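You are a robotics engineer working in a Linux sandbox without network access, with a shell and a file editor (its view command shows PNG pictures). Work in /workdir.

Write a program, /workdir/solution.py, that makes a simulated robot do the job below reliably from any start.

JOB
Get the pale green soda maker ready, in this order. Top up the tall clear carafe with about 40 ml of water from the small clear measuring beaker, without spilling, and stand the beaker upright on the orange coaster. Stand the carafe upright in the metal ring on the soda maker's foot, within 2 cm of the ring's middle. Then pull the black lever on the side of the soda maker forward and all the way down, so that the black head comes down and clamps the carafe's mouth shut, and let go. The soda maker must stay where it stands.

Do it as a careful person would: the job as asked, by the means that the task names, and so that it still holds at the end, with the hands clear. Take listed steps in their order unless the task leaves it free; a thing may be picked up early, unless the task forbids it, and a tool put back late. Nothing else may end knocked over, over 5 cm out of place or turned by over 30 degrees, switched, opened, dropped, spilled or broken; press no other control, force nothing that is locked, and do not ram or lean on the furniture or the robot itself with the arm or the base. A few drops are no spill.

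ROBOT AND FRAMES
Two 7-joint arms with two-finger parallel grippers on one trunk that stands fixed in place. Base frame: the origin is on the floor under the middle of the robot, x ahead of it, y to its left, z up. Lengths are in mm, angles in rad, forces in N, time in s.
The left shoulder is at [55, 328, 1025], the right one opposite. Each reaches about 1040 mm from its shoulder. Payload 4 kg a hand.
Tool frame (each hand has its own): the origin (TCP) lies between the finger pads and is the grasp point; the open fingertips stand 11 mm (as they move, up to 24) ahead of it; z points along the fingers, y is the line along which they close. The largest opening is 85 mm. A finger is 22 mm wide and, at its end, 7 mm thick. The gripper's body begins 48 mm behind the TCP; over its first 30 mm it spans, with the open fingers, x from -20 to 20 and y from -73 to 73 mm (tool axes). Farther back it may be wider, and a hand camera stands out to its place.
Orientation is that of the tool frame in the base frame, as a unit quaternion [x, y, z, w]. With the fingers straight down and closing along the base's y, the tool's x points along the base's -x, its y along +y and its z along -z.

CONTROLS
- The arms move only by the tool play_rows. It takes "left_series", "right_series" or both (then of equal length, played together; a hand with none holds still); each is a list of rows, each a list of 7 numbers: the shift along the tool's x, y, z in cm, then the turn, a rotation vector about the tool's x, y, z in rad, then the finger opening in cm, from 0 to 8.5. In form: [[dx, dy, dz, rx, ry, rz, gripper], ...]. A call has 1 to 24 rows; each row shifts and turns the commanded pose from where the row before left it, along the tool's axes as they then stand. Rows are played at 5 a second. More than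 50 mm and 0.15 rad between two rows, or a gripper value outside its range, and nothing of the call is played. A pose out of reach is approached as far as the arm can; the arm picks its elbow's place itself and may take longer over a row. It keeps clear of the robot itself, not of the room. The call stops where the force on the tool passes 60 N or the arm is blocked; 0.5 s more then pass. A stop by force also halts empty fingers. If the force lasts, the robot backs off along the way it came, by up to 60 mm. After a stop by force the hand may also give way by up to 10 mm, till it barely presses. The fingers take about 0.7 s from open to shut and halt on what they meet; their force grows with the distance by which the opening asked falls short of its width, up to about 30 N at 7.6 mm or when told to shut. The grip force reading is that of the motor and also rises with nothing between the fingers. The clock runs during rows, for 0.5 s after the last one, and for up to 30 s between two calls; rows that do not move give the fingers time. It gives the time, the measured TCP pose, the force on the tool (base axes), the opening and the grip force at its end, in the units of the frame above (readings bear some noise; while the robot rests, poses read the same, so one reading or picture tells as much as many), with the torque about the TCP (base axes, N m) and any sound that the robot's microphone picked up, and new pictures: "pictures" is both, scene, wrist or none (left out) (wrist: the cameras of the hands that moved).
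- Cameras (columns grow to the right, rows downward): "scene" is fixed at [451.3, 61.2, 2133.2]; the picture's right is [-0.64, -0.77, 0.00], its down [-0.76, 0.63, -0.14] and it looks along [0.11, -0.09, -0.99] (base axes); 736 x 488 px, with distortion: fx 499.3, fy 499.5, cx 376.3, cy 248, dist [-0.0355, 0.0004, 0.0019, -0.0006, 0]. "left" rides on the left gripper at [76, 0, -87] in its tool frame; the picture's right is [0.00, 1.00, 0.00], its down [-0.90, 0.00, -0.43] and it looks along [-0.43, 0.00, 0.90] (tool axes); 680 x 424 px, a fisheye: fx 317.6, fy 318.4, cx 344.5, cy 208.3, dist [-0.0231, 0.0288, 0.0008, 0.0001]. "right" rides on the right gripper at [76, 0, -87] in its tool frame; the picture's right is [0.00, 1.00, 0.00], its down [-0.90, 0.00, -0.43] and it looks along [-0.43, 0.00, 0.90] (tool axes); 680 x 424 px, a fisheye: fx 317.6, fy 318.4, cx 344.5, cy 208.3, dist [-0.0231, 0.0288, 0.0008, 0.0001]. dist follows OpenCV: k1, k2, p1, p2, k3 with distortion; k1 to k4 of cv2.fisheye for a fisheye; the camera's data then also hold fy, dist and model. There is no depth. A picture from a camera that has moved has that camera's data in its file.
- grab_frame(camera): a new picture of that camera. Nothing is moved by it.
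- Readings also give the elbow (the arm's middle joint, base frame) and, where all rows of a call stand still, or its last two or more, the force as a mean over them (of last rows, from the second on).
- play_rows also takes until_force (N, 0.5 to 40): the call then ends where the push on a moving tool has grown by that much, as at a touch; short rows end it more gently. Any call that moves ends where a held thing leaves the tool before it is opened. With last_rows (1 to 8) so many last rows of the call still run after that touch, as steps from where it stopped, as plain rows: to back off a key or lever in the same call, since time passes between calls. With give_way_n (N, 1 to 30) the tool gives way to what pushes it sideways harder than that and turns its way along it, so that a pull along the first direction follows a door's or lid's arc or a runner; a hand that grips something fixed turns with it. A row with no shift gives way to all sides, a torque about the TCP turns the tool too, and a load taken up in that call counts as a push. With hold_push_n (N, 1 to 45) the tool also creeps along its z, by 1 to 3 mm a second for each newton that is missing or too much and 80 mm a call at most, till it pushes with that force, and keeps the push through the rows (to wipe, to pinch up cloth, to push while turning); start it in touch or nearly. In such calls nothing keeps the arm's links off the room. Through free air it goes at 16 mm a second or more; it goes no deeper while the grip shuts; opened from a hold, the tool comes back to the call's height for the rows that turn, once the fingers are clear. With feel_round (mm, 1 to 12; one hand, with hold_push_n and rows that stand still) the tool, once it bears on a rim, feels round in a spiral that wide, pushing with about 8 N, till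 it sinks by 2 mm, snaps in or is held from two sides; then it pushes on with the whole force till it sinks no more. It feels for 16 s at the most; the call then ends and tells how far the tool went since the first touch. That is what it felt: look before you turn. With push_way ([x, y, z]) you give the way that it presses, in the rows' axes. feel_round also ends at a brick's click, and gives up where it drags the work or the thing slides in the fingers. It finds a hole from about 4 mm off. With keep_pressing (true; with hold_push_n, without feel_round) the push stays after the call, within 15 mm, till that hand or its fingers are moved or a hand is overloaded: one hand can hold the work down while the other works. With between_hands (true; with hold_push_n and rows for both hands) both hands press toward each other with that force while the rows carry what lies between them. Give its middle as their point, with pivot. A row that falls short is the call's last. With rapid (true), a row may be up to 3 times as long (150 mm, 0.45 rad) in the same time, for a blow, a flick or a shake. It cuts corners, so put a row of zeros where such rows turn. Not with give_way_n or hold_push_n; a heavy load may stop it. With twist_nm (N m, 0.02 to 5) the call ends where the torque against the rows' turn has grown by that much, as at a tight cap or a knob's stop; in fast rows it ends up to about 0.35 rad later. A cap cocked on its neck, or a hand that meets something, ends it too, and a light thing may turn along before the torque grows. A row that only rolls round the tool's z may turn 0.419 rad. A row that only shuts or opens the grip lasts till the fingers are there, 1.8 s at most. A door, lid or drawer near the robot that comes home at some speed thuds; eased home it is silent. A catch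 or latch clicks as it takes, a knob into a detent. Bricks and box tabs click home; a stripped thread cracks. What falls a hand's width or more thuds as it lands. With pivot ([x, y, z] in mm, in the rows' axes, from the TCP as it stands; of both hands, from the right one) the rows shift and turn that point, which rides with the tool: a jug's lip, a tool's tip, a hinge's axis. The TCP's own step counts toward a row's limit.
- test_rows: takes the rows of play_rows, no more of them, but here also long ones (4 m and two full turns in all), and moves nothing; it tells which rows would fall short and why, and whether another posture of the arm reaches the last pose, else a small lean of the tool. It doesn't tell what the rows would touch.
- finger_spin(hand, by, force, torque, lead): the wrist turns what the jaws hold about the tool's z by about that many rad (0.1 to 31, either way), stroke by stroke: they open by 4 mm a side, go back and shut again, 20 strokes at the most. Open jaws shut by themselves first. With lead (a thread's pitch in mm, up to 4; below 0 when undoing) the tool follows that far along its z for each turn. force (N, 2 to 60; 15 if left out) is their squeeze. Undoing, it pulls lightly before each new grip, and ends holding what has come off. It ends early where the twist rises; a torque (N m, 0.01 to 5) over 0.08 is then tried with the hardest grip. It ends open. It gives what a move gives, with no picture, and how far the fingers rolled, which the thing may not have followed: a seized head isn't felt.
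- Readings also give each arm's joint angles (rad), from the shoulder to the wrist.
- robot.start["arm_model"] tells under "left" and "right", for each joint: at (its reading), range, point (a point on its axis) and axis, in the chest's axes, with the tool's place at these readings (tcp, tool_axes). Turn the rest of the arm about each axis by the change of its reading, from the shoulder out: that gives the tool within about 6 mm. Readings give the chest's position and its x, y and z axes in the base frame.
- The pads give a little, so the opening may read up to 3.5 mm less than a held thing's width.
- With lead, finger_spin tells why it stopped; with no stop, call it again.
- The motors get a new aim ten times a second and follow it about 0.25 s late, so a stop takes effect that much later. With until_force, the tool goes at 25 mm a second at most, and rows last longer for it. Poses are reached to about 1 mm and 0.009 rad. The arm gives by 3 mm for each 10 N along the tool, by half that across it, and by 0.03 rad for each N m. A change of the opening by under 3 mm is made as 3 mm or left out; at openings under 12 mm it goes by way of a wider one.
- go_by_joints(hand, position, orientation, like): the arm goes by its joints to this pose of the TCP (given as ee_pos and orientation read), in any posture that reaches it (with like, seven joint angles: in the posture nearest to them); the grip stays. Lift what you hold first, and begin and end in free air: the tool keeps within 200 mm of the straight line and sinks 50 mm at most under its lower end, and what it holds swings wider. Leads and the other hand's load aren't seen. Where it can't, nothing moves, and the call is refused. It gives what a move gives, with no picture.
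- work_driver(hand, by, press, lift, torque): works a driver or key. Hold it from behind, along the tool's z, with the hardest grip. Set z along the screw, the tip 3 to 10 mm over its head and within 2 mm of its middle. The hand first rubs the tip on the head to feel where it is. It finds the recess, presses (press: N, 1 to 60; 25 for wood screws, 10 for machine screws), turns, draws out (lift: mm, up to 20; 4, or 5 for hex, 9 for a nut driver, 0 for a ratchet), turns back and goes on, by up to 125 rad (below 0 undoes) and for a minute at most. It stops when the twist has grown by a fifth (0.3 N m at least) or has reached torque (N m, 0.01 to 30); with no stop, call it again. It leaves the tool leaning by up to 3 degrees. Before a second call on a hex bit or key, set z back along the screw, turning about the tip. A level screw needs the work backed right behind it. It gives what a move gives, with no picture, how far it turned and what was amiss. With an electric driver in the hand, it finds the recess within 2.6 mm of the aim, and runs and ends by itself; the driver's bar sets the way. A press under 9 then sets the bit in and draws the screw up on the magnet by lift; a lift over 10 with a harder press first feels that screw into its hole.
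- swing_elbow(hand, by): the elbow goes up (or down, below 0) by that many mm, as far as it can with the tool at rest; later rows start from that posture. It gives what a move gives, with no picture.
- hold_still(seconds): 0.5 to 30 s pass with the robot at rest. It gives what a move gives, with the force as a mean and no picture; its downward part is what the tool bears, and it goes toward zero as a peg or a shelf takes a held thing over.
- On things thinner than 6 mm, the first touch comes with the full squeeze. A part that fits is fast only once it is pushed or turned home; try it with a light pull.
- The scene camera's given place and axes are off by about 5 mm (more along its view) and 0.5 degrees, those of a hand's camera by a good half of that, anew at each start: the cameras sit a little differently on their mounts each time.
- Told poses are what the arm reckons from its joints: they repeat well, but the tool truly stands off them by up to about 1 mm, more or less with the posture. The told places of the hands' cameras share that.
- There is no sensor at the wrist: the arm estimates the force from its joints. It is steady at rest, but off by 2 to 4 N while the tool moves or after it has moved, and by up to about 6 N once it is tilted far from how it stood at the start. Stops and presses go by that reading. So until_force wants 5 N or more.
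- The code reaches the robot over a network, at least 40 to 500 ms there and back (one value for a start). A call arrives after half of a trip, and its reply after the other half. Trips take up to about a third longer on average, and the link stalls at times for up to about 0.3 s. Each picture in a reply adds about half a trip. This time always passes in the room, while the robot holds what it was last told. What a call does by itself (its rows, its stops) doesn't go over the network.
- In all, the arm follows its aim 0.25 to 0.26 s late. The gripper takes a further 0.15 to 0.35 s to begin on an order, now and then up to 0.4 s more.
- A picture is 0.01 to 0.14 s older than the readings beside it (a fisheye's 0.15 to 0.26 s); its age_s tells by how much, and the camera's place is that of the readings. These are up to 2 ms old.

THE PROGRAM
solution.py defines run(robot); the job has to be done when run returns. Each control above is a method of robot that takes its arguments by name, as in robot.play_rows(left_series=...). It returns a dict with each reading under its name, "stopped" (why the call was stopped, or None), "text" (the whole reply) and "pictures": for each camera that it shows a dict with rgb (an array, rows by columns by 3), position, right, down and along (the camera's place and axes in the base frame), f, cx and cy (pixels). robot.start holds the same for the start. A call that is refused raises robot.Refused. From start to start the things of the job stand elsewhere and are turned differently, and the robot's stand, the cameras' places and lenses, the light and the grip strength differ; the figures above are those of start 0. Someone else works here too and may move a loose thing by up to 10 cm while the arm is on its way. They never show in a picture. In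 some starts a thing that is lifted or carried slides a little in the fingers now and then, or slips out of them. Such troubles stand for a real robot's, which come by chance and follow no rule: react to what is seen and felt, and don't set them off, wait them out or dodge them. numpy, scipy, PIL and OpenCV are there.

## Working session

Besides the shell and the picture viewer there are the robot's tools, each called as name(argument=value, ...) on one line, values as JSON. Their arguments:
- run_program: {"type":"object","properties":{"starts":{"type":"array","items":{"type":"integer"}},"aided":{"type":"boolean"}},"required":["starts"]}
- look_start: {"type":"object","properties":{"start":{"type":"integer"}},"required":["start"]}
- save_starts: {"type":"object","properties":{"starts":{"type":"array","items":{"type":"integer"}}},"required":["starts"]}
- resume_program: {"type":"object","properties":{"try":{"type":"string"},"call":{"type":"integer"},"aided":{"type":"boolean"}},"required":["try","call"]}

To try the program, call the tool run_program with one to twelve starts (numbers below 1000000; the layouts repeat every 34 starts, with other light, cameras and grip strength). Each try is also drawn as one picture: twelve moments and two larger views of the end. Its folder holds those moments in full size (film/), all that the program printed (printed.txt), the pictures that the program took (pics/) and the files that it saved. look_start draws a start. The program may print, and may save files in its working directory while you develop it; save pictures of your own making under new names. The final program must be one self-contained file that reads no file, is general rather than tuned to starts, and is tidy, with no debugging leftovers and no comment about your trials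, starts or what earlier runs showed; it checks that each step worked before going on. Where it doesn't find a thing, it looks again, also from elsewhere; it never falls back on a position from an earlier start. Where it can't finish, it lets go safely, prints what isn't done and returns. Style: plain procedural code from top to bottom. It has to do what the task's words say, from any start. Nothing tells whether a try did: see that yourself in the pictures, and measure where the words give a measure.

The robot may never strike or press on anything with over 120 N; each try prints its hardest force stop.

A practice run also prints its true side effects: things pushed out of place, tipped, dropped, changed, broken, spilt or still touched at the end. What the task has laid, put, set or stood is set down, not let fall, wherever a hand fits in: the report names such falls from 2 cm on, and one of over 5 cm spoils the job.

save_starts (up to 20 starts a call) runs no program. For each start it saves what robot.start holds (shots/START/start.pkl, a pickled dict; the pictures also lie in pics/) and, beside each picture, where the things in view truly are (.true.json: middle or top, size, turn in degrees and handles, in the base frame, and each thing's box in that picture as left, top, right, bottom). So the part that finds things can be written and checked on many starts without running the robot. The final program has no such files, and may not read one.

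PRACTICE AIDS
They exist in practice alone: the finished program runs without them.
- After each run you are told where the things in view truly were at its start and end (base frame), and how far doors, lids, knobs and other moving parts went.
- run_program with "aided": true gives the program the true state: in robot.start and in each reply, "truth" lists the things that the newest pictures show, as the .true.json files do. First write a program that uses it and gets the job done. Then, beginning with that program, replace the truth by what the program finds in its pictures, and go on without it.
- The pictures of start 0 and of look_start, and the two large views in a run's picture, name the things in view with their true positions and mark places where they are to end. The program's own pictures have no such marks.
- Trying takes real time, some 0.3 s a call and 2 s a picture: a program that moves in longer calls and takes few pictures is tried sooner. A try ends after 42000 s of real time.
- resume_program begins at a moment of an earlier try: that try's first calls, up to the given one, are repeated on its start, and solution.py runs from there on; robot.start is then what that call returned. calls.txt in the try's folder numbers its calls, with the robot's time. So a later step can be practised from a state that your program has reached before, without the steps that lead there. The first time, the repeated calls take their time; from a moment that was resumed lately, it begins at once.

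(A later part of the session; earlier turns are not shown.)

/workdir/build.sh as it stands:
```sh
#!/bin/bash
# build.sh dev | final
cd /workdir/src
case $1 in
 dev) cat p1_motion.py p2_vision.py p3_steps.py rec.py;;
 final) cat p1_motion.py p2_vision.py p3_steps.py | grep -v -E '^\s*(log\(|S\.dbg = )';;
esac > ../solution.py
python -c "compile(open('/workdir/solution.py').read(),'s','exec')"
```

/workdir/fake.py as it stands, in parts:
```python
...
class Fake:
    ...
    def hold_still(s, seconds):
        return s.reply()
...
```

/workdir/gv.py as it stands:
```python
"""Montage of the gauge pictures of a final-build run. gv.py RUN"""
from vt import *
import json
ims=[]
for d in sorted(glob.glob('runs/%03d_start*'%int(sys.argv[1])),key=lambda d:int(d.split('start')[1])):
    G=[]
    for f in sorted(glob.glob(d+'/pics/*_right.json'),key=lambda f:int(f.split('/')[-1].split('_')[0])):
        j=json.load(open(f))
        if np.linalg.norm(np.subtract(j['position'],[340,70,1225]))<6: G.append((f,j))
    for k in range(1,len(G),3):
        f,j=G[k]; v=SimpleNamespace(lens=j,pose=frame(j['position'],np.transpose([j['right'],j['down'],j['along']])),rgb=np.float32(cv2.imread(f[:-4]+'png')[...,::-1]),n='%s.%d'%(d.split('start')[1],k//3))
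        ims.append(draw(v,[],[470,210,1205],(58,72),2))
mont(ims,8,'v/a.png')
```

run_program(starts=[47,48,49,51,53,54,55,56])

```text
start 47: the program ran to its end; ended at 421 s after 199 calls; force stops 0; side effects: none; picture: runs/020_start47/film.png
truly, at the start (base frame, mm): small measuring beaker middle [571.0, 220.0, 945.0], turned -56.0 degrees; soda carafe middle [529.0, 100.0, 1007.0], turned 73.0 degrees; cork coaster middle [780.0, 178.0, 913.0], turned -156.0 degrees; soda maker stand top [755.0, -10.0, 926.0], turned -90.0 degrees; soda maker clamp lever middle [770.0, -64.0, 1268.0], turned to 0.1 degrees (shut 0.0, open 85.0); strawberry middle [550.0, -338.0, 929.0], turned -154.0 degrees; strawberry middle [581.0, -297.0, 929.0], turned 86.0 degrees; blue berry dish middle [580.0, -320.0, 921.0], turned 90.0 degrees; strawberry middle [604.0, -330.0, 930.0], turned -29.0 degrees; yellow pasta dish middle [615.0, 370.0, 936.0], turned 90.0 degrees; pasta maker start button middle [701.0, 325.0, 1123.0], slid to -0.0 (shut 0.0, open 3.0); pasta die ring middle [689.0, 370.0, 1035.0], turned to 60.0 degrees (shut 0.0, open 60.0); white milk pitcher middle [570.0, -100.0, 972.0], turned -90.0 degrees; blender speed dial middle [717.0, -320.0, 995.0], turned to 0.0 degrees (shut 0.0, open 120.0); blender jug middle [810.0, -345.0, 1163.0], turned -90.0 degrees
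truly, at the end (base frame, mm): small measuring beaker middle [762.0, 159.0, 951.0], turned 23.0 degrees; soda carafe middle [752.0, -11.0, 1023.0], turned 40.0 degrees; cork coaster middle [780.0, 178.0, 913.0], turned -156.0 degrees; soda maker clamp lever middle [733.0, -64.0, 1235.0], turned to 85.0 degrees (shut 0.0, open 85.0); pasta maker start button middle [701.0, 325.0, 1123.0], slid to -0.0 (shut 0.0, open 3.0); white milk pitcher middle [570.0, -100.0, 972.0], turned -90.0 degrees; strawberry middle [550.0, -338.0, 929.0], turned -154.0 degrees; pasta die ring middle [689.0, 370.0, 1035.0], turned to 60.0 degrees (shut 0.0, open 60.0); strawberry middle [581.0, -297.0, 929.0], turned 86.0 degrees; blue berry dish middle [580.0, -320.0, 921.0], turned 90.0 degrees; yellow pasta dish middle [615.0, 370.0, 936.0], turned 90.0 degrees; strawberry middle [604.0, -330.0, 930.0], turned -29.0 degrees; blender speed dial middle [717.0, -320.0, 995.0], turned to 0.0 degrees (shut 0.0, open 120.0); blender lid middle [810.0, -320.0, 1272.0], turned -90.0 degrees; soda maker head middle [754.0, -10.0, 1130.0], slid to 51.9 (shut 0.0, open 53.0); blender jug middle [810.0, -345.0, 1163.0], turned -90.0 degrees
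truly, parts that move: soda maker clamp lever turns from 0 (shut) to 85 (open) degrees: 0.1 at the start, 0.1 to 85 on the way, 85 at the end; pasta maker start button slides from 0 (shut) to 3 (open) mm: -0 at the start, -0 to -0 on the way, -0 at the end; pasta die ring turns from 0 (shut) to 60 (open) degrees: 60 at the start, 60 to 60 on the way, 60 at the end; blender speed dial turns from 0 (shut) to 120 (open) degrees: 0 at the start, 0 to 0 on the way, 0 at the end; soda maker head slides from 0 (shut) to 53 (open) mm: 0.2 at the start, 0.2 to 51.9 on the way, 51.9 at the end; soda maker gas button slides from 0 (shut) to 8 (open) mm: -0 at the start, -0 to -0 on the way, -0 at the end; pasta maker lid turns from 0 (shut) to 98 (open) degrees: -0 at the start, -0 to -0 on the way, -0 at the end; cutlery top drawer slides from 0 (shut) to 445 (open) mm: 0 at the start, 0 to 0 on the way, 0 at the end
Done: about 37 ml added, beaker on the coaster, carafe clamped in the ring.

start 48: the program ran to its end; ended at 467 s after 205 calls; force stops 0; side effects: none; picture: runs/020_start48/film.png
truly, at the start (base frame, mm): small measuring beaker middle [590.0, 170.0, 945.0], turned 180.0 degrees; soda carafe middle [543.0, 78.0, 1007.0], turned -153.0 degrees; cork coaster middle [732.0, 120.0, 913.0], turned -19.0 degrees; soda maker stand top [755.0, -60.0, 926.0], turned -90.0 degrees; soda maker clamp lever middle [770.0, -114.0, 1268.0], turned to 0.1 degrees (shut 0.0, open 85.0); strawberry middle [550.0, -388.0, 929.0], turned -154.0 degrees; strawberry middle [581.0, -347.0, 929.0], turned 86.0 degrees; blue berry dish middle [580.0, -370.0, 921.0], turned 90.0 degrees; strawberry middle [604.0, -380.0, 930.0], turned -29.0 degrees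; white milk pitcher middle [570.0, -150.0, 972.0], turned -90.0 degrees; yellow pasta dish middle [615.0, 320.0, 936.0], turned 90.0 degrees; pasta die ring middle [689.0, 320.0, 1035.0], turned to 60.0 degrees (shut 0.0, open 60.0); pasta maker start button middle [701.0, 275.0, 1123.0], slid to -0.0 (shut 0.0, open 3.0); blender speed dial middle [717.0, -370.0, 995.0], turned to 0.0 degrees (shut 0.0, open 120.0); flour crock middle [610.0, 660.0, 965.0], turned -90.0 degrees; blender jug middle [810.0, -395.0, 1163.0], turned -90.0 degrees
truly, at the end (base frame, mm): small measuring beaker middle [717.0, 108.0, 951.0], turned 36.0 degrees; soda carafe middle [753.0, -61.0, 1023.0], turned 177.0 degrees; cork coaster middle [732.0, 120.0, 913.0], turned -19.0 degrees; soda maker stand top [754.0, -61.0, 926.0], turned -90.0 degrees; soda maker clamp lever middle [733.0, -115.0, 1235.0], turned to 85.0 degrees (shut 0.0, open 85.0); pasta maker start button middle [701.0, 275.0, 1123.0], slid to -0.0 (shut 0.0, open 3.0); white milk pitcher middle [570.0, -150.0, 972.0], turned -90.0 degrees; pasta die ring middle [689.0, 320.0, 1035.0], turned to 60.0 degrees (shut 0.0, open 60.0); yellow pasta dish middle [615.0, 320.0, 936.0], turned 90.0 degrees; strawberry middle [581.0, -347.0, 929.0], turned 86.0 degrees; strawberry middle [550.0, -388.0, 929.0], turned -154.0 degrees; blue berry dish middle [580.0, -370.0, 921.0], turned 90.0 degrees; strawberry middle [604.0, -380.0, 930.0], turned -29.0 degrees; soda maker head middle [754.0, -61.0, 1130.0], slid to 51.9 (shut 0.0, open 53.0); soda maker gas button middle [779.0, -61.0, 1274.0], slid to -0.0 (shut 0.0, open 8.0); blender speed dial middle [717.0, -370.0, 995.0], turned to 0.0 degrees (shut 0.0, open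 120.0)
truly, parts that move: soda maker clamp lever turns from 0 (shut) to 85 (open) degrees: 0.1 at the start, 0.1 to 85 on the way, 85 at the end; pasta die ring turns from 0 (shut) to 60 (open) degrees: 60 at the start, 60 to 60 on the way, 60 at the end; pasta maker start button slides from 0 (shut) to 3 (open) mm: -0 at the start, -0 to -0 on the way, -0 at the end; blender speed dial turns from 0 (shut) to 120 (open) degrees: 0 at the start, 0 to 0 on the way, 0 at the end; soda maker head slides from 0 (shut) to 53 (open) mm: 0.2 at the start, 0.2 to 51.9 on the way, 51.9 at the end; soda maker gas button slides from 0 (shut) to 8 (open) mm: -0 at the start, -0 to -0 on the way, -0 at the end; pasta maker lid turns from 0 (shut) to 98 (open) degrees: -0 at the start, -0 to -0 on the way, -0 at the end; cutlery top drawer slides from 0 (shut) to 445 (open) mm: 0 at the start, 0 to 0 on the way, 0 at the end
Done: about 40 ml added, beaker on the coaster, carafe clamped in the ring.

start 49: the program ran to its end; ended at 486 s after 220 calls; force stops 0; side effects: none; picture: runs/020_start49/film.png
truly, at the start (base frame, mm): small measuring beaker middle [512.0, 153.0, 945.0], turned 160.0 degrees; soda carafe middle [512.0, -14.0, 1007.0], turned -119.0 degrees; cork coaster middle [816.0, 110.0, 913.0], turned 109.0 degrees; soda maker stand top [705.0, -60.0, 926.0], turned -90.0 degrees; soda maker clamp lever middle [720.0, -114.0, 1268.0], turned to 0.1 degrees (shut 0.0, open 85.0); strawberry middle [500.0, -388.0, 929.0], turned -154.0 degrees; strawberry middle [531.0, -347.0, 929.0], turned 86.0 degrees; blue berry dish middle [530.0, -370.0, 921.0], turned 90.0 degrees; strawberry middle [554.0, -380.0, 930.0], turned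 -29.0 degrees; yellow pasta dish middle [565.0, 320.0, 936.0], turned 90.0 degrees; white milk pitcher middle [520.0, -150.0, 972.0], turned -90.0 degrees; pasta die ring middle [639.0, 320.0, 1035.0], turned to 60.0 degrees (shut 0.0, open 60.0); pasta maker start button middle [651.0, 275.0, 1123.0], slid to -0.0 (shut 0.0, open 3.0); blender speed dial middle [667.0, -370.0, 995.0], turned to 0.0 degrees (shut 0.0, open 120.0); blender jug middle [760.0, -395.0, 1163.0], turned -90.0 degrees; blender drive middle [760.0, -370.0, 1056.0], turned to 0.0 degrees (shut 0.0, open 180.0)
truly, at the end (base frame, mm): small measuring beaker middle [836.0, 111.0, 951.0], turned -179.0 degrees; soda carafe middle [703.0, -59.0, 1023.0], turned -133.0 degrees; cork coaster middle [816.0, 110.0, 913.0], turned 109.0 degrees; soda maker clamp lever middle [681.0, -114.0, 1235.0], turned to 85.0 degrees (shut 0.0, open 85.0); pasta maker start button middle [651.0, 275.0, 1123.0], slid to -0.0 (shut 0.0, open 3.0); white milk pitcher middle [520.0, -150.0, 972.0], turned -90.0 degrees; pasta die ring middle [639.0, 320.0, 1035.0], turned to 60.0 degrees (shut 0.0, open 60.0); yellow pasta dish middle [565.0, 320.0, 936.0], turned 90.0 degrees; strawberry middle [531.0, -347.0, 929.0], turned 86.0 degrees; strawberry middle [500.0, -388.0, 929.0], turned -154.0 degrees; soda maker head middle [702.0, -60.0, 1130.0], slid to 51.9 (shut 0.0, open 53.0); blue berry dish middle [530.0, -370.0, 921.0], turned 90.0 degrees; soda maker gas button middle [727.0, -60.0, 1274.0], slid to -0.0 (shut 0.0, open 8.0); strawberry middle [554.0, -380.0, 930.0], turned -29.0 degrees; blender speed dial middle [667.0, -370.0, 995.0], turned to 0.0 degrees (shut 0.0, open 120.0); blender lid middle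 [760.0, -370.0, 1272.0], turned -90.0 degrees
truly, parts that move: soda maker clamp lever turns from 0 (shut) to 85 (open) degrees: 0.1 at the start, 0.1 to 85 on the way, 85 at the end; pasta die ring turns from 0 (shut) to 60 (open) degrees: 60 at the start, 60 to 60 on the way, 60 at the end; pasta maker start button slides from 0 (shut) to 3 (open) mm: -0 at the start, -0 to -0 on the way, -0 at the end; blender speed dial turns from 0 (shut) to 120 (open) degrees: 0 at the start, 0 to 0 on the way, 0 at the end; blender drive turns from 0 (shut) to 180 (open) degrees: 0 at the start, 0 to 0 on the way, 0 at the end; soda maker head slides from 0 (shut) to 53 (open) mm: 0.2 at the start, 0.2 to 51.9 on the way, 51.9 at the end; soda maker gas button slides from 0 (shut) to 8 (open) mm: -0 at the start, -0 to -0 on the way, -0 at the end; pasta maker lid turns from 0 (shut) to 98 (open) degrees: -0 at the start, -0 to -0 on the way, -0 at the end
Done: about 38 ml added, beaker on the coaster, carafe clamped in the ring.

start 51: the program ran to its end; ended at 581 s after 250 calls; force stops 0; side effects: none; picture: runs/020_start51/film.png
truly, at the start (base frame, mm): small measuring beaker middle [590.0, 220.0, 945.0], turned 180.0 degrees; soda carafe middle [537.0, 125.0, 1007.0], turned 125.0 degrees; cork coaster middle [758.0, 135.0, 913.0], turned -88.0 degrees; soda maker stand top [755.0, -10.0, 926.0], turned -90.0 degrees; soda maker clamp lever middle [770.0, -64.0, 1268.0], turned to 0.1 degrees (shut 0.0, open 85.0); strawberry middle [550.0, -338.0, 929.0], turned -154.0 degrees; strawberry middle [581.0, -297.0, 929.0], turned 86.0 degrees; blue berry dish middle [580.0, -320.0, 921.0], turned 90.0 degrees; strawberry middle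 [604.0, -330.0, 930.0], turned -29.0 degrees; yellow pasta dish middle [615.0, 370.0, 936.0], turned 90.0 degrees; pasta maker start button middle [701.0, 325.0, 1123.0], slid to -0.0 (shut 0.0, open 3.0); pasta die ring middle [689.0, 370.0, 1035.0], turned to 60.0 degrees (shut 0.0, open 60.0); white milk pitcher middle [570.0, -100.0, 972.0], turned -90.0 degrees; blender speed dial middle [717.0, -320.0, 995.0], turned to 0.0 degrees (shut 0.0, open 120.0); blender jug middle [810.0, -345.0, 1163.0], turned -90.0 degrees
truly, at the end (base frame, mm): small measuring beaker middle [736.0, 137.0, 951.0], turned -5.0 degrees; soda carafe middle [752.0, -12.0, 1023.0], turned 139.0 degrees; cork coaster middle [758.0, 135.0, 913.0], turned -88.0 degrees; soda maker stand top [752.0, -11.0, 926.0], turned -91.0 degrees; soda maker clamp lever middle [730.0, -64.0, 1235.0], turned to 84.9 degrees (shut 0.0, open 85.0); pasta maker start button middle [701.0, 325.0, 1123.0], slid to -0.0 (shut 0.0, open 3.0); white milk pitcher middle [570.0, -100.0, 972.0], turned -90.0 degrees; strawberry middle [550.0, -338.0, 929.0], turned -154.0 degrees; pasta die ring middle [689.0, 370.0, 1035.0], turned to 60.0 degrees (shut 0.0, open 60.0); strawberry middle [581.0, -297.0, 929.0], turned 86.0 degrees; blue berry dish middle [580.0, -320.0, 921.0], turned 90.0 degrees; yellow pasta dish middle [615.0, 370.0, 936.0], turned 90.0 degrees; strawberry middle [604.0, -330.0, 930.0], turned -29.0 degrees; blender speed dial middle [717.0, -320.0, 995.0], turned to 0.0 degrees (shut 0.0, open 120.0); blender lid middle [810.0, -320.0, 1272.0], turned -90.0 degrees; soda maker head middle [752.0, -11.0, 1130.0], slid to 51.9 (shut 0.0, open 53.0)
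truly, parts that move: soda maker clamp lever turns from 0 (shut) to 85 (open) degrees: 0.1 at the start, 0.1 to 85 on the way, 84.9 at the end; pasta maker start button slides from 0 (shut) to 3 (open) mm: -0 at the start, -0 to -0 on the way, -0 at the end; pasta die ring turns from 0 (shut) to 60 (open) degrees: 60 at the start, 60 to 60 on the way, 60 at the end; blender speed dial turns from 0 (shut) to 120 (open) degrees: 0 at the start, 0 to 0 on the way, 0 at the end; soda maker head slides from 0 (shut) to 53 (open) mm: 0.2 at the start, 0.2 to 51.9 on the way, 51.9 at the end; soda maker gas button slides from 0 (shut) to 8 (open) mm: -0 at the start, -0 to -0 on the way, -0 at the end; pasta maker lid turns from 0 (shut) to 98 (open) degrees: -0 at the start, -0 to -0 on the way, -0 at the end; cutlery top drawer slides from 0 (shut) to 445 (open) mm: 0 at the start, 0 to 0 on the way, 0 at the end
Looking again, because the beaker slipped out of the fingers
Done: about 36 ml added, beaker on the coaster, carafe clamped in the ring.

start 53: the program ran to its end; ended at 438 s after 205 calls; force stops 0; side effects: none; picture: runs/020_start53/film.png
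truly, at the start (base frame, mm): small measuring beaker middle [600.0, 224.0, 945.0], turned 171.0 degrees; soda carafe middle [642.0, 45.0, 1007.0], turned -86.0 degrees; cork coaster middle [828.0, 185.0, 913.0], turned 79.0 degrees; soda maker stand top [805.0, -10.0, 926.0], turned -90.0 degrees; soda maker clamp lever middle [820.0, -64.0, 1268.0], turned to 0.1 degrees (shut 0.0, open 85.0); strawberry middle [600.0, -338.0, 929.0], turned -154.0 degrees; strawberry middle [631.0, -297.0, 929.0], turned 86.0 degrees; blue berry dish middle [630.0, -320.0, 921.0], turned 90.0 degrees; strawberry middle [654.0, -330.0, 930.0], turned -29.0 degrees; yellow pasta dish middle [665.0, 370.0, 936.0], turned 90.0 degrees; white milk pitcher middle [620.0, -100.0, 972.0], turned -90.0 degrees; pasta maker start button middle [751.0, 325.0, 1123.0], slid to -0.0 (shut 0.0, open 3.0); pasta die ring middle [739.0, 370.0, 1035.0], turned to 60.0 degrees (shut 0.0, open 60.0); blender speed dial middle [767.0, -320.0, 995.0], turned to 0.0 degrees (shut 0.0, open 120.0)
truly, at the end (base frame, mm): small measuring beaker middle [849.0, 179.0, 951.0], turned -172.0 degrees; soda carafe middle [801.0, -10.0, 1023.0], turned -106.0 degrees; cork coaster middle [828.0, 185.0, 913.0], turned 79.0 degrees; soda maker stand top [803.0, -11.0, 926.0], turned -90.0 degrees; soda maker clamp lever middle [783.0, -65.0, 1235.0], turned to 85.0 degrees (shut 0.0, open 85.0); white milk pitcher middle [620.0, -100.0, 972.0], turned -90.0 degrees; pasta maker start button middle [751.0, 325.0, 1123.0], slid to -0.0 (shut 0.0, open 3.0); strawberry middle [600.0, -338.0, 929.0], turned -154.0 degrees; strawberry middle [631.0, -297.0, 929.0], turned 86.0 degrees; pasta die ring middle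 [739.0, 370.0, 1035.0], turned to 60.0 degrees (shut 0.0, open 60.0); blue berry dish middle [630.0, -320.0, 921.0], turned 90.0 degrees; yellow pasta dish middle [665.0, 370.0, 936.0], turned 90.0 degrees; strawberry middle [654.0, -330.0, 930.0], turned -29.0 degrees
truly, parts that move: soda maker clamp lever turns from 0 (shut) to 85 (open) degrees: 0.1 at the start, 0.1 to 85 on the way, 85 at the end; pasta maker start button slides from 0 (shut) to 3 (open) mm: -0 at the start, -0 to -0 on the way, -0 at the end; pasta die ring turns from 0 (shut) to 60 (open) degrees: 60 at the start, 60 to 60 on the way, 60 at the end; blender speed dial turns from 0 (shut) to 120 (open) degrees: 0 at the start, 0 to 0 on the way, 0 at the end; soda maker head slides from 0 (shut) to 53 (open) mm: 0.2 at the start, 0.2 to 51.9 on the way, 51.9 at the end; soda maker gas button slides from 0 (shut) to 8 (open) mm: -0 at the start, -0 to -0 on the way, -0 at the end; pasta maker lid turns from 0 (shut) to 98 (open) degrees: -0 at the start, -0 to -0 on the way, -0 at the end; cutlery top drawer slides from 0 (shut) to 445 (open) mm: 0 at the start, 0 to 0 on the way, 0 at the end
Done: about 38 ml added, beaker on the coaster, carafe clamped in the ring.

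start 54: the program ran to its end; ended at 429 s after 195 calls; force stops 0; side effects: none; picture: runs/020_start54/film.png
truly, at the start (base frame, mm): small measuring beaker middle [581.0, 178.0, 945.0], turned 164.0 degrees; soda carafe middle [591.0, 39.0, 1007.0], turned 27.0 degrees; cork coaster middle [848.0, 121.0, 913.0], turned 13.0 degrees; soda maker stand top [805.0, -60.0, 926.0], turned -90.0 degrees; soda maker clamp lever middle [820.0, -114.0, 1268.0], turned to 0.1 degrees (shut 0.0, open 85.0); strawberry middle [600.0, -388.0, 929.0], turned -154.0 degrees; strawberry middle [631.0, -347.0, 929.0], turned 86.0 degrees; blue berry dish middle [630.0, -370.0, 921.0], turned 90.0 degrees; white milk pitcher middle [620.0, -150.0, 972.0], turned -90.0 degrees; strawberry middle [654.0, -380.0, 930.0], turned -29.0 degrees; yellow pasta dish middle [665.0, 320.0, 936.0], turned 90.0 degrees; pasta die ring middle [739.0, 320.0, 1035.0], turned to 60.0 degrees (shut 0.0, open 60.0); pasta maker start button middle [751.0, 275.0, 1123.0], slid to -0.0 (shut 0.0, open 3.0); blender speed dial middle [767.0, -370.0, 995.0], turned to 0.0 degrees (shut 0.0, open 120.0)
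truly, at the end (base frame, mm): small measuring beaker middle [826.0, 120.0, 951.0], turned 1.0 degrees; soda carafe middle [801.0, -61.0, 1023.0], turned 10.0 degrees; cork coaster middle [848.0, 121.0, 913.0], turned 13.0 degrees; soda maker clamp lever middle [782.0, -113.0, 1235.0], turned to 85.0 degrees (shut 0.0, open 85.0); white milk pitcher middle [620.0, -150.0, 972.0], turned -90.0 degrees; pasta maker start button middle [751.0, 275.0, 1123.0], slid to -0.0 (shut 0.0, open 3.0); pasta die ring middle [739.0, 320.0, 1035.0], turned to 60.0 degrees (shut 0.0, open 60.0); strawberry middle [600.0, -388.0, 929.0], turned -154.0 degrees; strawberry middle [631.0, -347.0, 929.0], turned 86.0 degrees; yellow pasta dish middle [665.0, 320.0, 936.0], turned 90.0 degrees; blue berry dish middle [630.0, -370.0, 921.0], turned 90.0 degrees; strawberry middle [654.0, -380.0, 930.0], turned -29.0 degrees
truly, parts that move: soda maker clamp lever turns from 0 (shut) to 85 (open) degrees: 0.1 at the start, 0.1 to 85 on the way, 85 at the end; pasta die ring turns from 0 (shut) to 60 (open) degrees: 60 at the start, 60 to 60 on the way, 60 at the end; pasta maker start button slides from 0 (shut) to 3 (open) mm: -0 at the start, -0 to -0 on the way, -0 at the end; blender speed dial turns from 0 (shut) to 120 (open) degrees: 0 at the start, 0 to 0 on the way, 0 at the end; soda maker head slides from 0 (shut) to 53 (open) mm: 0.2 at the start, 0.2 to 51.9 on the way, 51.9 at the end; soda maker gas button slides from 0 (shut) to 8 (open) mm: -0 at the start, -0 to -0 on the way, -0 at the end; pasta maker lid turns from 0 (shut) to 98 (open) degrees: -0 at the start, -0 to -0 on the way, -0 at the end; cutlery top drawer slides from 0 (shut) to 445 (open) mm: 0 at the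 start, 0 to 0 on the way, 0 at the end
Done: about 38 ml added, beaker on the coaster, carafe clamped in the ring.

start 55: the program ran to its end; ended at 437 s after 200 calls; force stops 0; side effects: none; picture: runs/020_start55/film.png
truly, at the start (base frame, mm): small measuring beaker middle [559.0, 95.0, 945.0], turned -149.0 degrees; soda carafe middle [526.0, -41.0, 1007.0], turned 0.0 degrees; cork coaster middle [767.0, 87.0, 913.0], turned -41.0 degrees; soda maker clamp lever middle [770.0, -164.0, 1268.0], turned to 0.1 degrees (shut 0.0, open 85.0); white milk pitcher middle [570.0, -200.0, 972.0], turned -90.0 degrees; strawberry middle [550.0, -438.0, 929.0], turned -154.0 degrees; strawberry middle [581.0, -397.0, 929.0], turned 86.0 degrees; blue berry dish middle [580.0, -420.0, 921.0], turned 90.0 degrees; yellow pasta dish middle [615.0, 270.0, 936.0], turned 90.0 degrees; strawberry middle [604.0, -430.0, 930.0], turned -29.0 degrees; pasta die ring middle [689.0, 270.0, 1035.0], turned to 60.0 degrees (shut 0.0, open 60.0); pasta maker start button middle [701.0, 225.0, 1123.0], slid to -0.0 (shut 0.0, open 3.0); blender speed dial middle [717.0, -420.0, 995.0], turned to 0.0 degrees (shut 0.0, open 120.0); flour crock middle [610.0, 610.0, 965.0], turned -90.0 degrees; soda maker head middle [755.0, -110.0, 1182.0], slid to 0.2 (shut 0.0, open 53.0); blender jug middle [810.0, -445.0, 1163.0], turned -90.0 degrees
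truly, at the end (base frame, mm): small measuring beaker middle [787.0, 84.0, 951.0], turned -155.0 degrees; soda carafe middle [755.0, -110.0, 1023.0], turned -15.0 degrees; cork coaster middle [767.0, 87.0, 913.0], turned -41.0 degrees; soda maker stand top [755.0, -110.0, 926.0], turned -90.0 degrees; soda maker clamp lever middle [734.0, -164.0, 1235.0], turned to 84.4 degrees (shut 0.0, open 85.0); white milk pitcher middle [570.0, -200.0, 972.0], turned -90.0 degrees; pasta maker start button middle [701.0, 225.0, 1123.0], slid to -0.0 (shut 0.0, open 3.0); pasta die ring middle [689.0, 270.0, 1035.0], turned to 60.0 degrees (shut 0.0, open 60.0); yellow pasta dish middle [615.0, 270.0, 936.0], turned 90.0 degrees; soda maker head middle [755.0, -110.0, 1130.0], slid to 51.9 (shut 0.0, open 53.0); strawberry middle [581.0, -397.0, 929.0], turned 86.0 degrees; soda maker gas button middle [780.0, -110.0, 1274.0], slid to -0.0 (shut 0.0, open 8.0); strawberry middle [550.0, -438.0, 929.0], turned -154.0 degrees; blue berry dish middle [580.0, -420.0, 921.0], turned 90.0 degrees; strawberry middle [604.0, -430.0, 930.0], turned -29.0 degrees; blender speed dial middle [717.0, -420.0, 995.0], turned to 0.0 degrees (shut 0.0, open 120.0)
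truly, parts that move: soda maker clamp lever turns from 0 (shut) to 85 (open) degrees: 0.1 at the start, 0.1 to 84.7 on the way, 84.4 at the end; pasta die ring turns from 0 (shut) to 60 (open) degrees: 60 at the start, 60 to 60 on the way, 60 at the end; pasta maker start button slides from 0 (shut) to 3 (open) mm: -0 at the start, -0 to -0 on the way, -0 at the end; blender speed dial turns from 0 (shut) to 120 (open) degrees: 0 at the start, 0 to 0 on the way, 0 at the end; soda maker head slides from 0 (shut) to 53 (open) mm: 0.2 at the start, 0.2 to 51.9 on the way, 51.9 at the end; soda maker gas button slides from 0 (shut) to 8 (open) mm: -0 at the start, -0 to -0 on the way, -0 at the end; pasta maker lid turns from 0 (shut) to 98 (open) degrees: -0 at the start, -0 to -0 on the way, -0 at the end; cutlery top drawer slides from 0 (shut) to 445 (open) mm: 0 at the start, 0 to 0 on the way, 0 at the end
Done: about 39 ml added, beaker on the coaster, carafe clamped in the ring.

start 56: the program ran to its end; ended at 877 s after 366 calls; force stops 0; side effects: soda carafe tipped; spilled 235 ml or g; soda carafe was dropped, not set down; something was spilt; soda carafe was let fall 11 cm into its place; picture: runs/020_start56/film.png
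truly, at the start (base frame, mm): small measuring beaker middle [590.0, 220.0, 945.0], turned 180.0 degrees; soda carafe middle [523.0, 127.0, 1007.0], turned -34.0 degrees; cork coaster middle [832.0, 174.0, 913.0], turned 47.0 degrees; soda maker stand top [755.0, -10.0, 926.0], turned -90.0 degrees; soda maker clamp lever middle [770.0, -64.0, 1268.0], turned to 0.1 degrees (shut 0.0, open 85.0); strawberry middle [550.0, -338.0, 929.0], turned -154.0 degrees; strawberry middle [581.0, -297.0, 929.0], turned 86.0 degrees; blue berry dish middle [580.0, -320.0, 921.0], turned 90.0 degrees; strawberry middle [604.0, -330.0, 930.0], turned -29.0 degrees; yellow pasta dish middle [615.0, 370.0, 936.0], turned 90.0 degrees; pasta maker start button middle [701.0, 325.0, 1123.0], slid to -0.0 (shut 0.0, open 3.0); pasta die ring middle [689.0, 370.0, 1035.0], turned to 60.0 degrees (shut 0.0, open 60.0); white milk pitcher middle [570.0, -100.0, 972.0], turned -90.0 degrees; blender speed dial middle [717.0, -320.0, 995.0], turned to 0.0 degrees (shut 0.0, open 120.0); blender jug middle [810.0, -345.0, 1163.0], turned -90.0 degrees; blender drive middle [810.0, -320.0, 1056.0], turned to 0.0 degrees (shut 0.0, open 180.0)
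truly, at the end (base frame, mm): small measuring beaker middle [850.0, 166.0, 951.0], turned -167.0 degrees; soda carafe middle [600.0, -13.0, 948.0], turned 35.0 degrees; cork coaster middle [832.0, 174.0, 913.0], turned 47.0 degrees; soda maker stand top [755.0, -10.0, 926.0], turned -90.0 degrees; soda maker clamp lever middle [770.0, -64.0, 1268.0], turned to 0.2 degrees (shut 0.0, open 85.0); white milk pitcher middle [569.0, -100.0, 972.0], turned -89.0 degrees; strawberry middle [550.0, -338.0, 929.0], turned -154.0 degrees; strawberry middle [581.0, -297.0, 929.0], turned 86.0 degrees; blue berry dish middle [580.0, -320.0, 921.0], turned 90.0 degrees; strawberry middle [604.0, -330.0, 930.0], turned -29.0 degrees; pasta maker start button middle [701.0, 325.0, 1123.0], slid to -0.0 (shut 0.0, open 3.0); blender speed dial middle [717.0, -320.0, 995.0], turned to 0.0 degrees (shut 0.0, open 120.0); blender lid middle [810.0, -320.0, 1272.0], turned -90.0 degrees; blender jug middle [810.0, -345.0, 1163.0], turned -90.0 degrees; pasta die ring middle [689.0, 370.0, 1035.0], turned to 60.0 degrees (shut 0.0, open 60.0); soda maker head middle [755.0, -10.0, 1182.0], slid to 0.2 (shut 0.0, open 53.0)
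truly, parts that move: soda maker clamp lever turns from 0 (shut) to 85 (open) degrees: 0.1 at the start, 0.1 to 0.2 on the way, 0.2 at the end; pasta maker start button slides from 0 (shut) to 3 (open) mm: -0 at the start, -0 to -0 on the way, -0 at the end; pasta die ring turns from 0 (shut) to 60 (open) degrees: 60 at the start, 60 to 60 on the way, 60 at the end; blender speed dial turns from 0 (shut) to 120 (open) degrees: 0 at the start, 0 to 0 on the way, 0 at the end; blender drive turns from 0 (shut) to 180 (open) degrees: 0 at the start, 0 to 0 on the way, 0 at the end; soda maker head slides from 0 (shut) to 53 (open) mm: 0.2 at the start, 0.2 to 0.2 on the way, 0.2 at the end; soda maker gas button slides from 0 (shut) to 8 (open) mm: -0 at the start, -0 to -0 on the way, -0 at the end; pasta maker lid turns from 0 (shut) to 98 (open) degrees: -0 at the start, -0 to -0 on the way, -0 at the end
Looking again, because the carafe slipped out of the fingers
Looking again, because the carafe was not found
Looking again, because the carafe was not found
Looking again, because the carafe was not found
Looking again, because the carafe was not found
Looking again, because the carafe was not found
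Looking again, because the carafe was not found
Looking again, because the carafe was not found
Not done: stand the carafe in the ring, pull the lever down, clear the hands
```

```bash
cd /workdir && export OMP_NUM_THREADS=1 OPENBLAS_NUM_THREADS=1 && python gv.py 20 && sed -n 135,200p runs/020_start56/calls.txt | tr '\n' ';'; ls runs/020_start56/film runs/020_start56/pics | tr '\n' ' ' | sed 's/[0-9]*_[a-z]*.json //g'
```

```text
135 289.9 s grab_frame;136 291.4 s play_rows;137 297.9 s go_by_joints;138 300.3 s go_by_joints;139 304.5 s go_by_joints;140 308.9 s go_by_joints;141 310.4 s play_rows;142 311.6 s hold_still;143 311.8 s grab_frame;144 312.1 s grab_frame;145 313.2 s play_rows;146 316.5 s play_rows;147 318.7 s play_rows;148 320.2 s play_rows;149 321.4 s hold_still;150 321.6 s grab_frame;151 323.5 s play_rows;152 325.4 s go_by_joints;153 327.7 s play_rows;154 329.6 s play_rows;155 334.0 s go_by_joints;156 335.2 s hold_still;157 335.4 s grab_frame;158 341.0 s go_by_joints;159 342.2 s hold_still;160 342.4 s grab_frame;161 346.3 s go_by_joints;162 349.0 s go_by_joints;163 350.2 s hold_still;164 350.4 s grab_frame;165 352.9 s go_by_joints;166 354.1 s hold_still;167 354.3 s grab_frame;168 361.5 s go_by_joints;169 366.8 s go_by_joints;170 368.0 s hold_still;171 368.2 s grab_frame;172 372.9 s go_by_joints;173 374.1 s hold_still;174 374.3 s grab_frame;175 378.5 s go_by_joints;176 382.6 s go_by_joints;177 383.8 s hold_still;178 384.0 s grab_frame;179 400.0 s play_rows;180 401.1 s play_rows;181 406.6 s go_by_joints;182 411.9 s go_by_joints;183 413.1 s hold_still;184 413.3 s grab_frame;185 417.9 s go_by_joints;186 419.1 s hold_still;187 419.2 s grab_frame;188 423.1 s go_by_joints;189 426.2 s go_by_joints;190 428.1 s go_by_joints;191 430.7 s go_by_joints;192 431.9 s hold_still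;193 432.1 s grab_frame;194 434.7 s go_by_joints;195 435.9 s hold_still;196 436.1 s grab_frame;197 439.9 s go_by_joints;198 443.4 s go_by_joints;199 444.6 s hold_still;200 444.8 s grab_frame;runs/020_start56/film: 00_0s.png 01_30s.png 02_67s.png 03_109s.png 04_158s.png 05_199s.png 06_280s.png 07_353s.png 08_506s.png 09_635s.png 10_831s.png 11_877s.png  runs/020_start56/pics: 000_left.png 000_right.png 000_scene.png 008_left.png 013_left.png 018_left.png 022_left.png 026_right.png 030_right.png 038_right.png 041_scene.png 049_left.png 050_right.png 057_left.png 069_left.png 070_right.png 074_right.png 077_right.png 082_left.png 083_right.png 089_left.png 090_right.png 103_left.png 104_right.png 107_right.png 110_right.png 120_left.png 121_right.png 129_left.png 130_right.png 136_left.png 137_right.png 143_left.png 150_left.png 151_right.png 154_left.png 155_right.png 163_left.png 164_right.png 173_left.png 174_right.png 181_left.png 189_left.png 192_left.png 196_left.png 200_left.png 204_right.png 208_right.png 212_right.png 219_left.png 222_left.png 229_left.png 232_left.png 236_right.png 240_right.png 247_right.png 254_left.png 257_left.png 262_left.png 266_left.png 273_right.png 276_right.png 281_right.png 288_left.png 292_left.png 299_left.png 303_left.png 306_right.png 310_right.png 314_right.png 321_left.png 324_left.png 328_left.png 331_left.png 337_right.png 340_right.png 345_right.png 352_left.png 355_left.png 361_left.png 364_left.png 370_right.png 373_right.png 377_right.png 384_left.png 387_left.png 393_left.png 396_left.png 403_right.png 406_right.png 412_right.png 
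```

View /workdir/runs/020_start56/film.png

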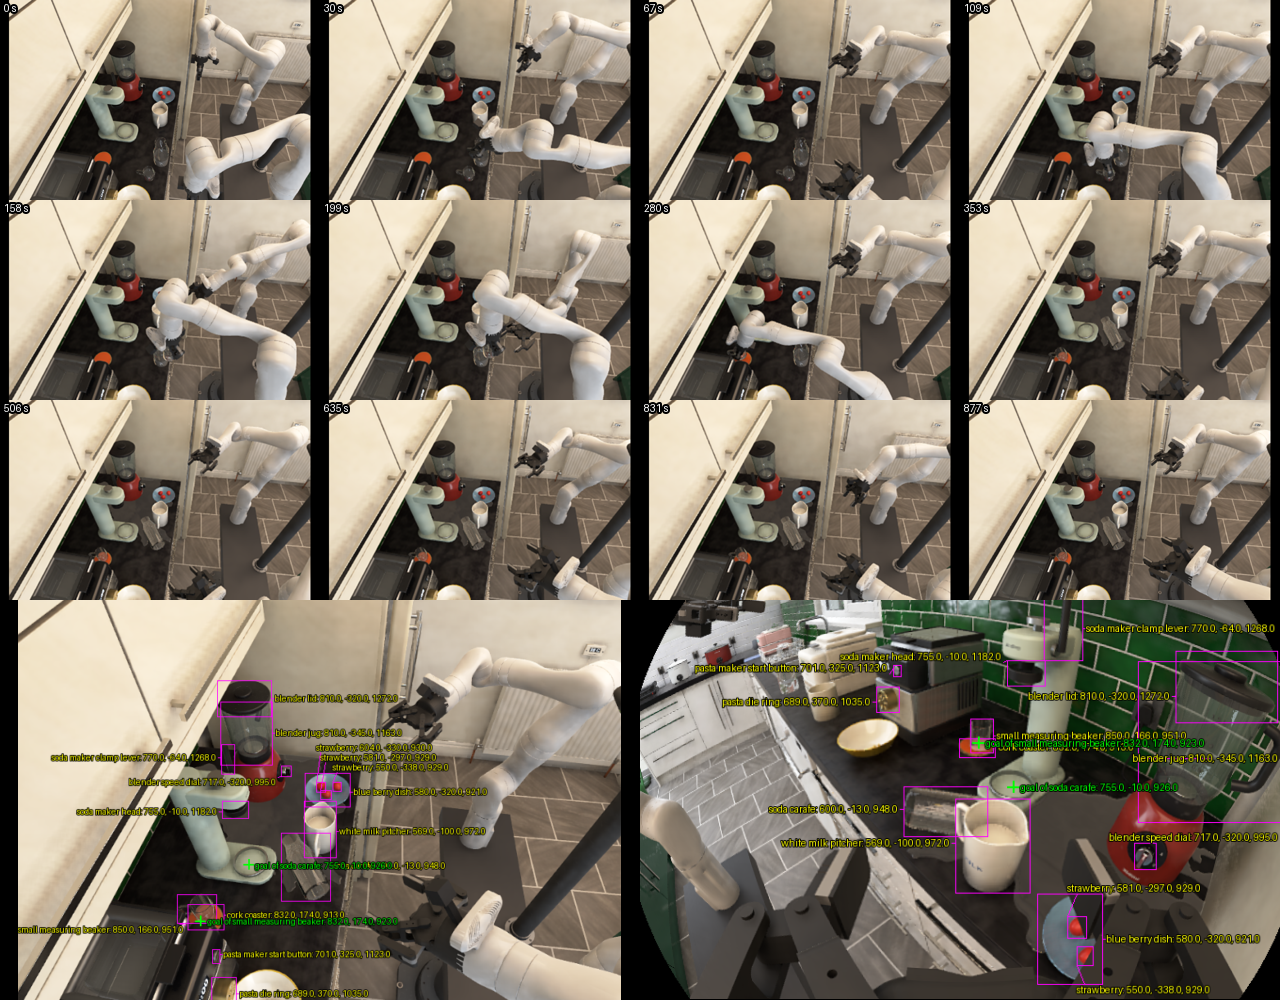

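View /workdir/v/a.png

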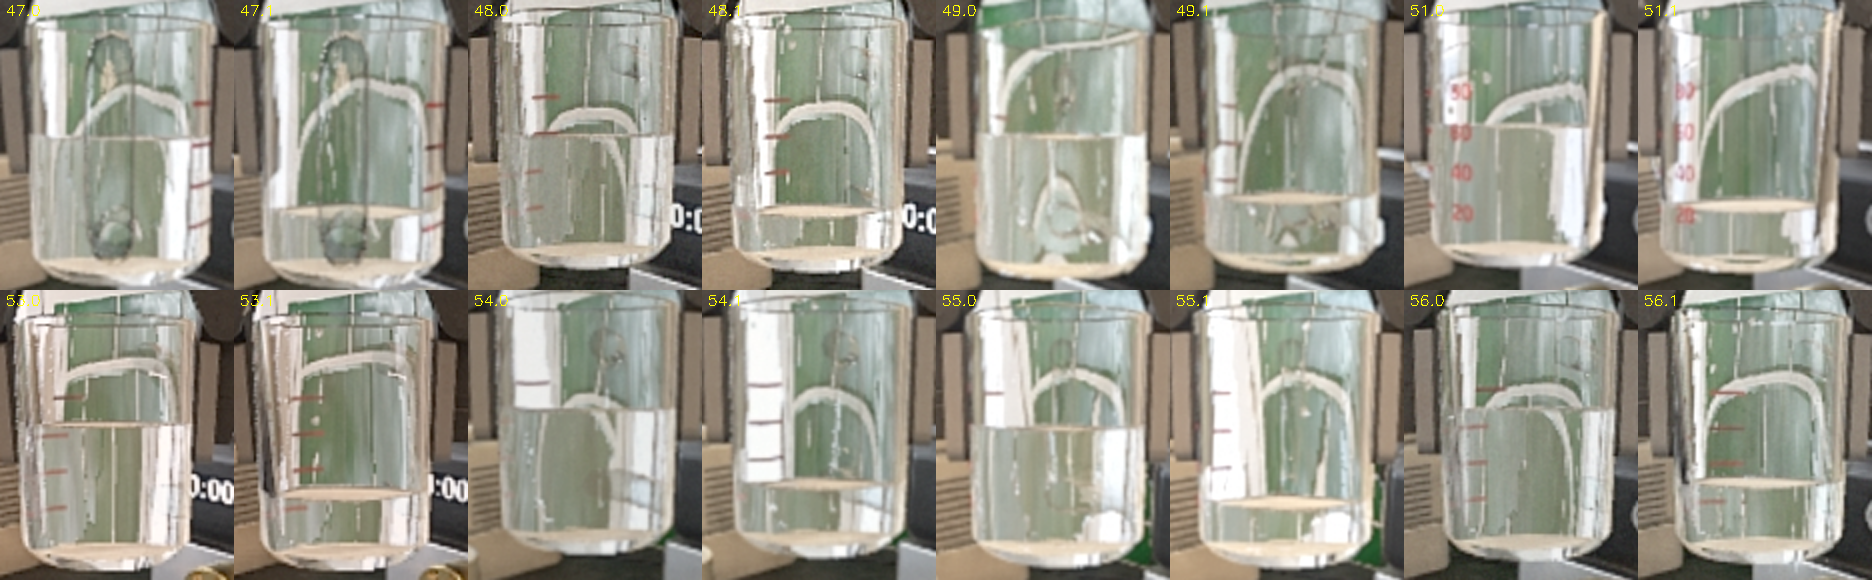

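```bash
cd /workdir && cat slips.py; cat > solution.py <<'E'
def run(robot):
    keys = ('time', 'stopped', 'left_ee_pos', 'left_orientation', 'left_ft_force', 'left_moment', 'left_finger_gap', 'left_grasp_force')
    print([robot.start.get(k) for k in keys]); print(robot.start['text'][-300:])
    for k in range(2):
        robot.grab_frame(camera='left')
        robot.grab_frame(camera='right')
        r = robot.hold_still(seconds=0.5)
        print([r.get(k) for k in keys])
E
```

```text
import re,sys,ast,numpy as np
for a in sys.argv[1:]:
    run,start=a.split('_'); L=open(f'/workdir/runs/{int(run):03d}_start{start}/log.txt').read().split('\n'); ctx=[];t=0;out=[];n=0
    for l in L:
        m=re.match(r'(\d+) t([\d.]+) (\S+)',l)
        if m and ' l [' in l:
            t=float(m[2]); w=[x for x in m[3].split('>') if x in('pour','travel','lift','lower','gauge','take','back_off')]; ctx+=w[-1:]; gap=l.split()[-1]
        m=re.search(r'## held (\w+).*score ([\d.]+).*slip (\[.*?\]) (\[.*?\])',l)
        if m:
            n+=1; s,r=ast.literal_eval(m[3]),ast.literal_eval(m[4])
            if abs(r[1])>2 or abs(s[2])>2.5 or abs(s[0])>4: out.append('%.0f %s%s x%.0f z%.0f r%.0f'%(t,m[1][0],'P' if 'pour' in ctx else '',s[0],s[2],r[1]))
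            ctx=[]
    print(a,n,'checks:','; '.join(out))
```

resume_program(try="020_start56", call=151)

```text
start 56: the program ran to its end; ended at 327 s after 6 calls; force stops 0; side effects: soda carafe is still touched; picture: runs/021_start56/film.png
truly, at the start (base frame, mm): small measuring beaker middle [590.0, 220.0, 945.0], turned 180.0 degrees; soda carafe middle [523.0, 127.0, 1007.0], turned -34.0 degrees; cork coaster middle [832.0, 174.0, 913.0], turned 47.0 degrees; soda maker stand top [755.0, -10.0, 926.0], turned -90.0 degrees; soda maker clamp lever middle [770.0, -64.0, 1268.0], turned to 0.1 degrees (shut 0.0, open 85.0); strawberry middle [550.0, -338.0, 929.0], turned -154.0 degrees; strawberry middle [581.0, -297.0, 929.0], turned 86.0 degrees; blue berry dish middle [580.0, -320.0, 921.0], turned 90.0 degrees; strawberry middle [604.0, -330.0, 930.0], turned -29.0 degrees; yellow pasta dish middle [615.0, 370.0, 936.0], turned 90.0 degrees; pasta maker start button middle [701.0, 325.0, 1123.0], slid to -0.0 (shut 0.0, open 3.0); pasta die ring middle [689.0, 370.0, 1035.0], turned to 60.0 degrees (shut 0.0, open 60.0); white milk pitcher middle [570.0, -100.0, 972.0], turned -90.0 degrees; blender speed dial middle [717.0, -320.0, 995.0], turned to 0.0 degrees (shut 0.0, open 120.0); blender jug middle [810.0, -345.0, 1163.0], turned -90.0 degrees; blender drive middle [810.0, -320.0, 1056.0], turned to 0.0 degrees (shut 0.0, open 180.0)
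truly, at the end (base frame, mm): small measuring beaker middle [850.0, 166.0, 951.0], turned -167.0 degrees; soda carafe middle [523.0, 127.0, 1052.0], turned -34.0 degrees; cork coaster middle [832.0, 174.0, 913.0], turned 47.0 degrees; soda maker stand top [755.0, -10.0, 926.0], turned -90.0 degrees; soda maker clamp lever middle [770.0, -64.0, 1268.0], turned to 0.1 degrees (shut 0.0, open 85.0); pasta maker start button middle [701.0, 325.0, 1123.0], slid to -0.0 (shut 0.0, open 3.0); soda maker head middle [755.0, -10.0, 1182.0], slid to 0.2 (shut 0.0, open 53.0); white milk pitcher middle [570.0, -100.0, 972.0], turned -90.0 degrees; pasta die ring middle [689.0, 370.0, 1035.0], turned to 60.0 degrees (shut 0.0, open 60.0); soda maker gas button middle [780.0, -10.0, 1274.0], slid to -0.0 (shut 0.0, open 8.0); yellow pasta dish middle [615.0, 370.0, 936.0], turned 90.0 degrees; soda maker middle [800.0, -10.0, 1086.0], turned -90.0 degrees; strawberry middle [550.0, -338.0, 929.0], turned -154.0 degrees; strawberry middle [581.0, -297.0, 929.0], turned 86.0 degrees; blue berry dish middle [580.0, -320.0, 921.0], turned 90.0 degrees; strawberry middle [604.0, -330.0, 930.0], turned -29.0 degrees
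truly, parts that move: soda maker clamp lever turns from 0 (shut) to 85 (open) degrees: 0.1 at the start, 0.1 to 0.1 on the way, 0.1 at the end; pasta maker start button slides from 0 (shut) to 3 (open) mm: -0 at the start, -0 to -0 on the way, -0 at the end; pasta die ring turns from 0 (shut) to 60 (open) degrees: 60 at the start, 60 to 60 on the way, 60 at the end; blender speed dial turns from 0 (shut) to 120 (open) degrees: 0 at the start, 0 to 0 on the way, 0 at the end; blender drive turns from 0 (shut) to 180 (open) degrees: 0 at the start, 0 to 0 on the way, 0 at the end; soda maker head slides from 0 (shut) to 53 (open) mm: 0.2 at the start, 0.2 to 0.2 on the way, 0.2 at the end; soda maker gas button slides from 0 (shut) to 8 (open) mm: -0 at the start, -0 to -0 on the way, -0 at the end; pasta maker lid turns from 0 (shut) to 98 (open) degrees: -0 at the start, -0 to -0 on the way, -0 at the end
[323.5, None, [523.3, 126.9, 1131.9], [0.684, -0.32, 0.595, 0.276], [-1.1, 0.4, -6.0], [0.02, -0.39, 0.07], 56.8, 39.0]
ight_grasp_force: 0.0
right_joint angles: [-0.595, -0.321, 0.065, 2.19, -1.278, 1.365, 1.817]
right_elbow: [-53.0, -260.0, 1424.0]
left joints allow a turn about the tool's z of: [3.665, -2.443]
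chest position: [0.2, 0.1, 1024.8]
chest axes: [[1.0, 0.0, -0.0001], [0.0, 1.0, 0.0], [0.0001, 0.0, 1.0]]
[325.3, None, [523.2, 126.9, 1131.5], [0.684, -0.319, 0.595, 0.277], [-1.1, 0.4, -6.0], [0.02, -0.39, 0.08], 56.8, 39.5]
[327.1, None, [523.2, 126.9, 1131.5], [0.684, -0.319, 0.595, 0.277], [-1.1, 0.4, -6.1], [0.02, -0.4, 0.08], 56.8, 39.7]
```

```bash
cd /workdir && cat > solution.py <<'E'
def run(robot):
    print(robot.start['stopped']); print(robot.start['text'][:900])
    for k in range(2):
        robot.grab_frame(camera='left')
        robot.grab_frame(camera='right')
        robot.hold_still(seconds=0.5)
E
```

```text
(no output)
```

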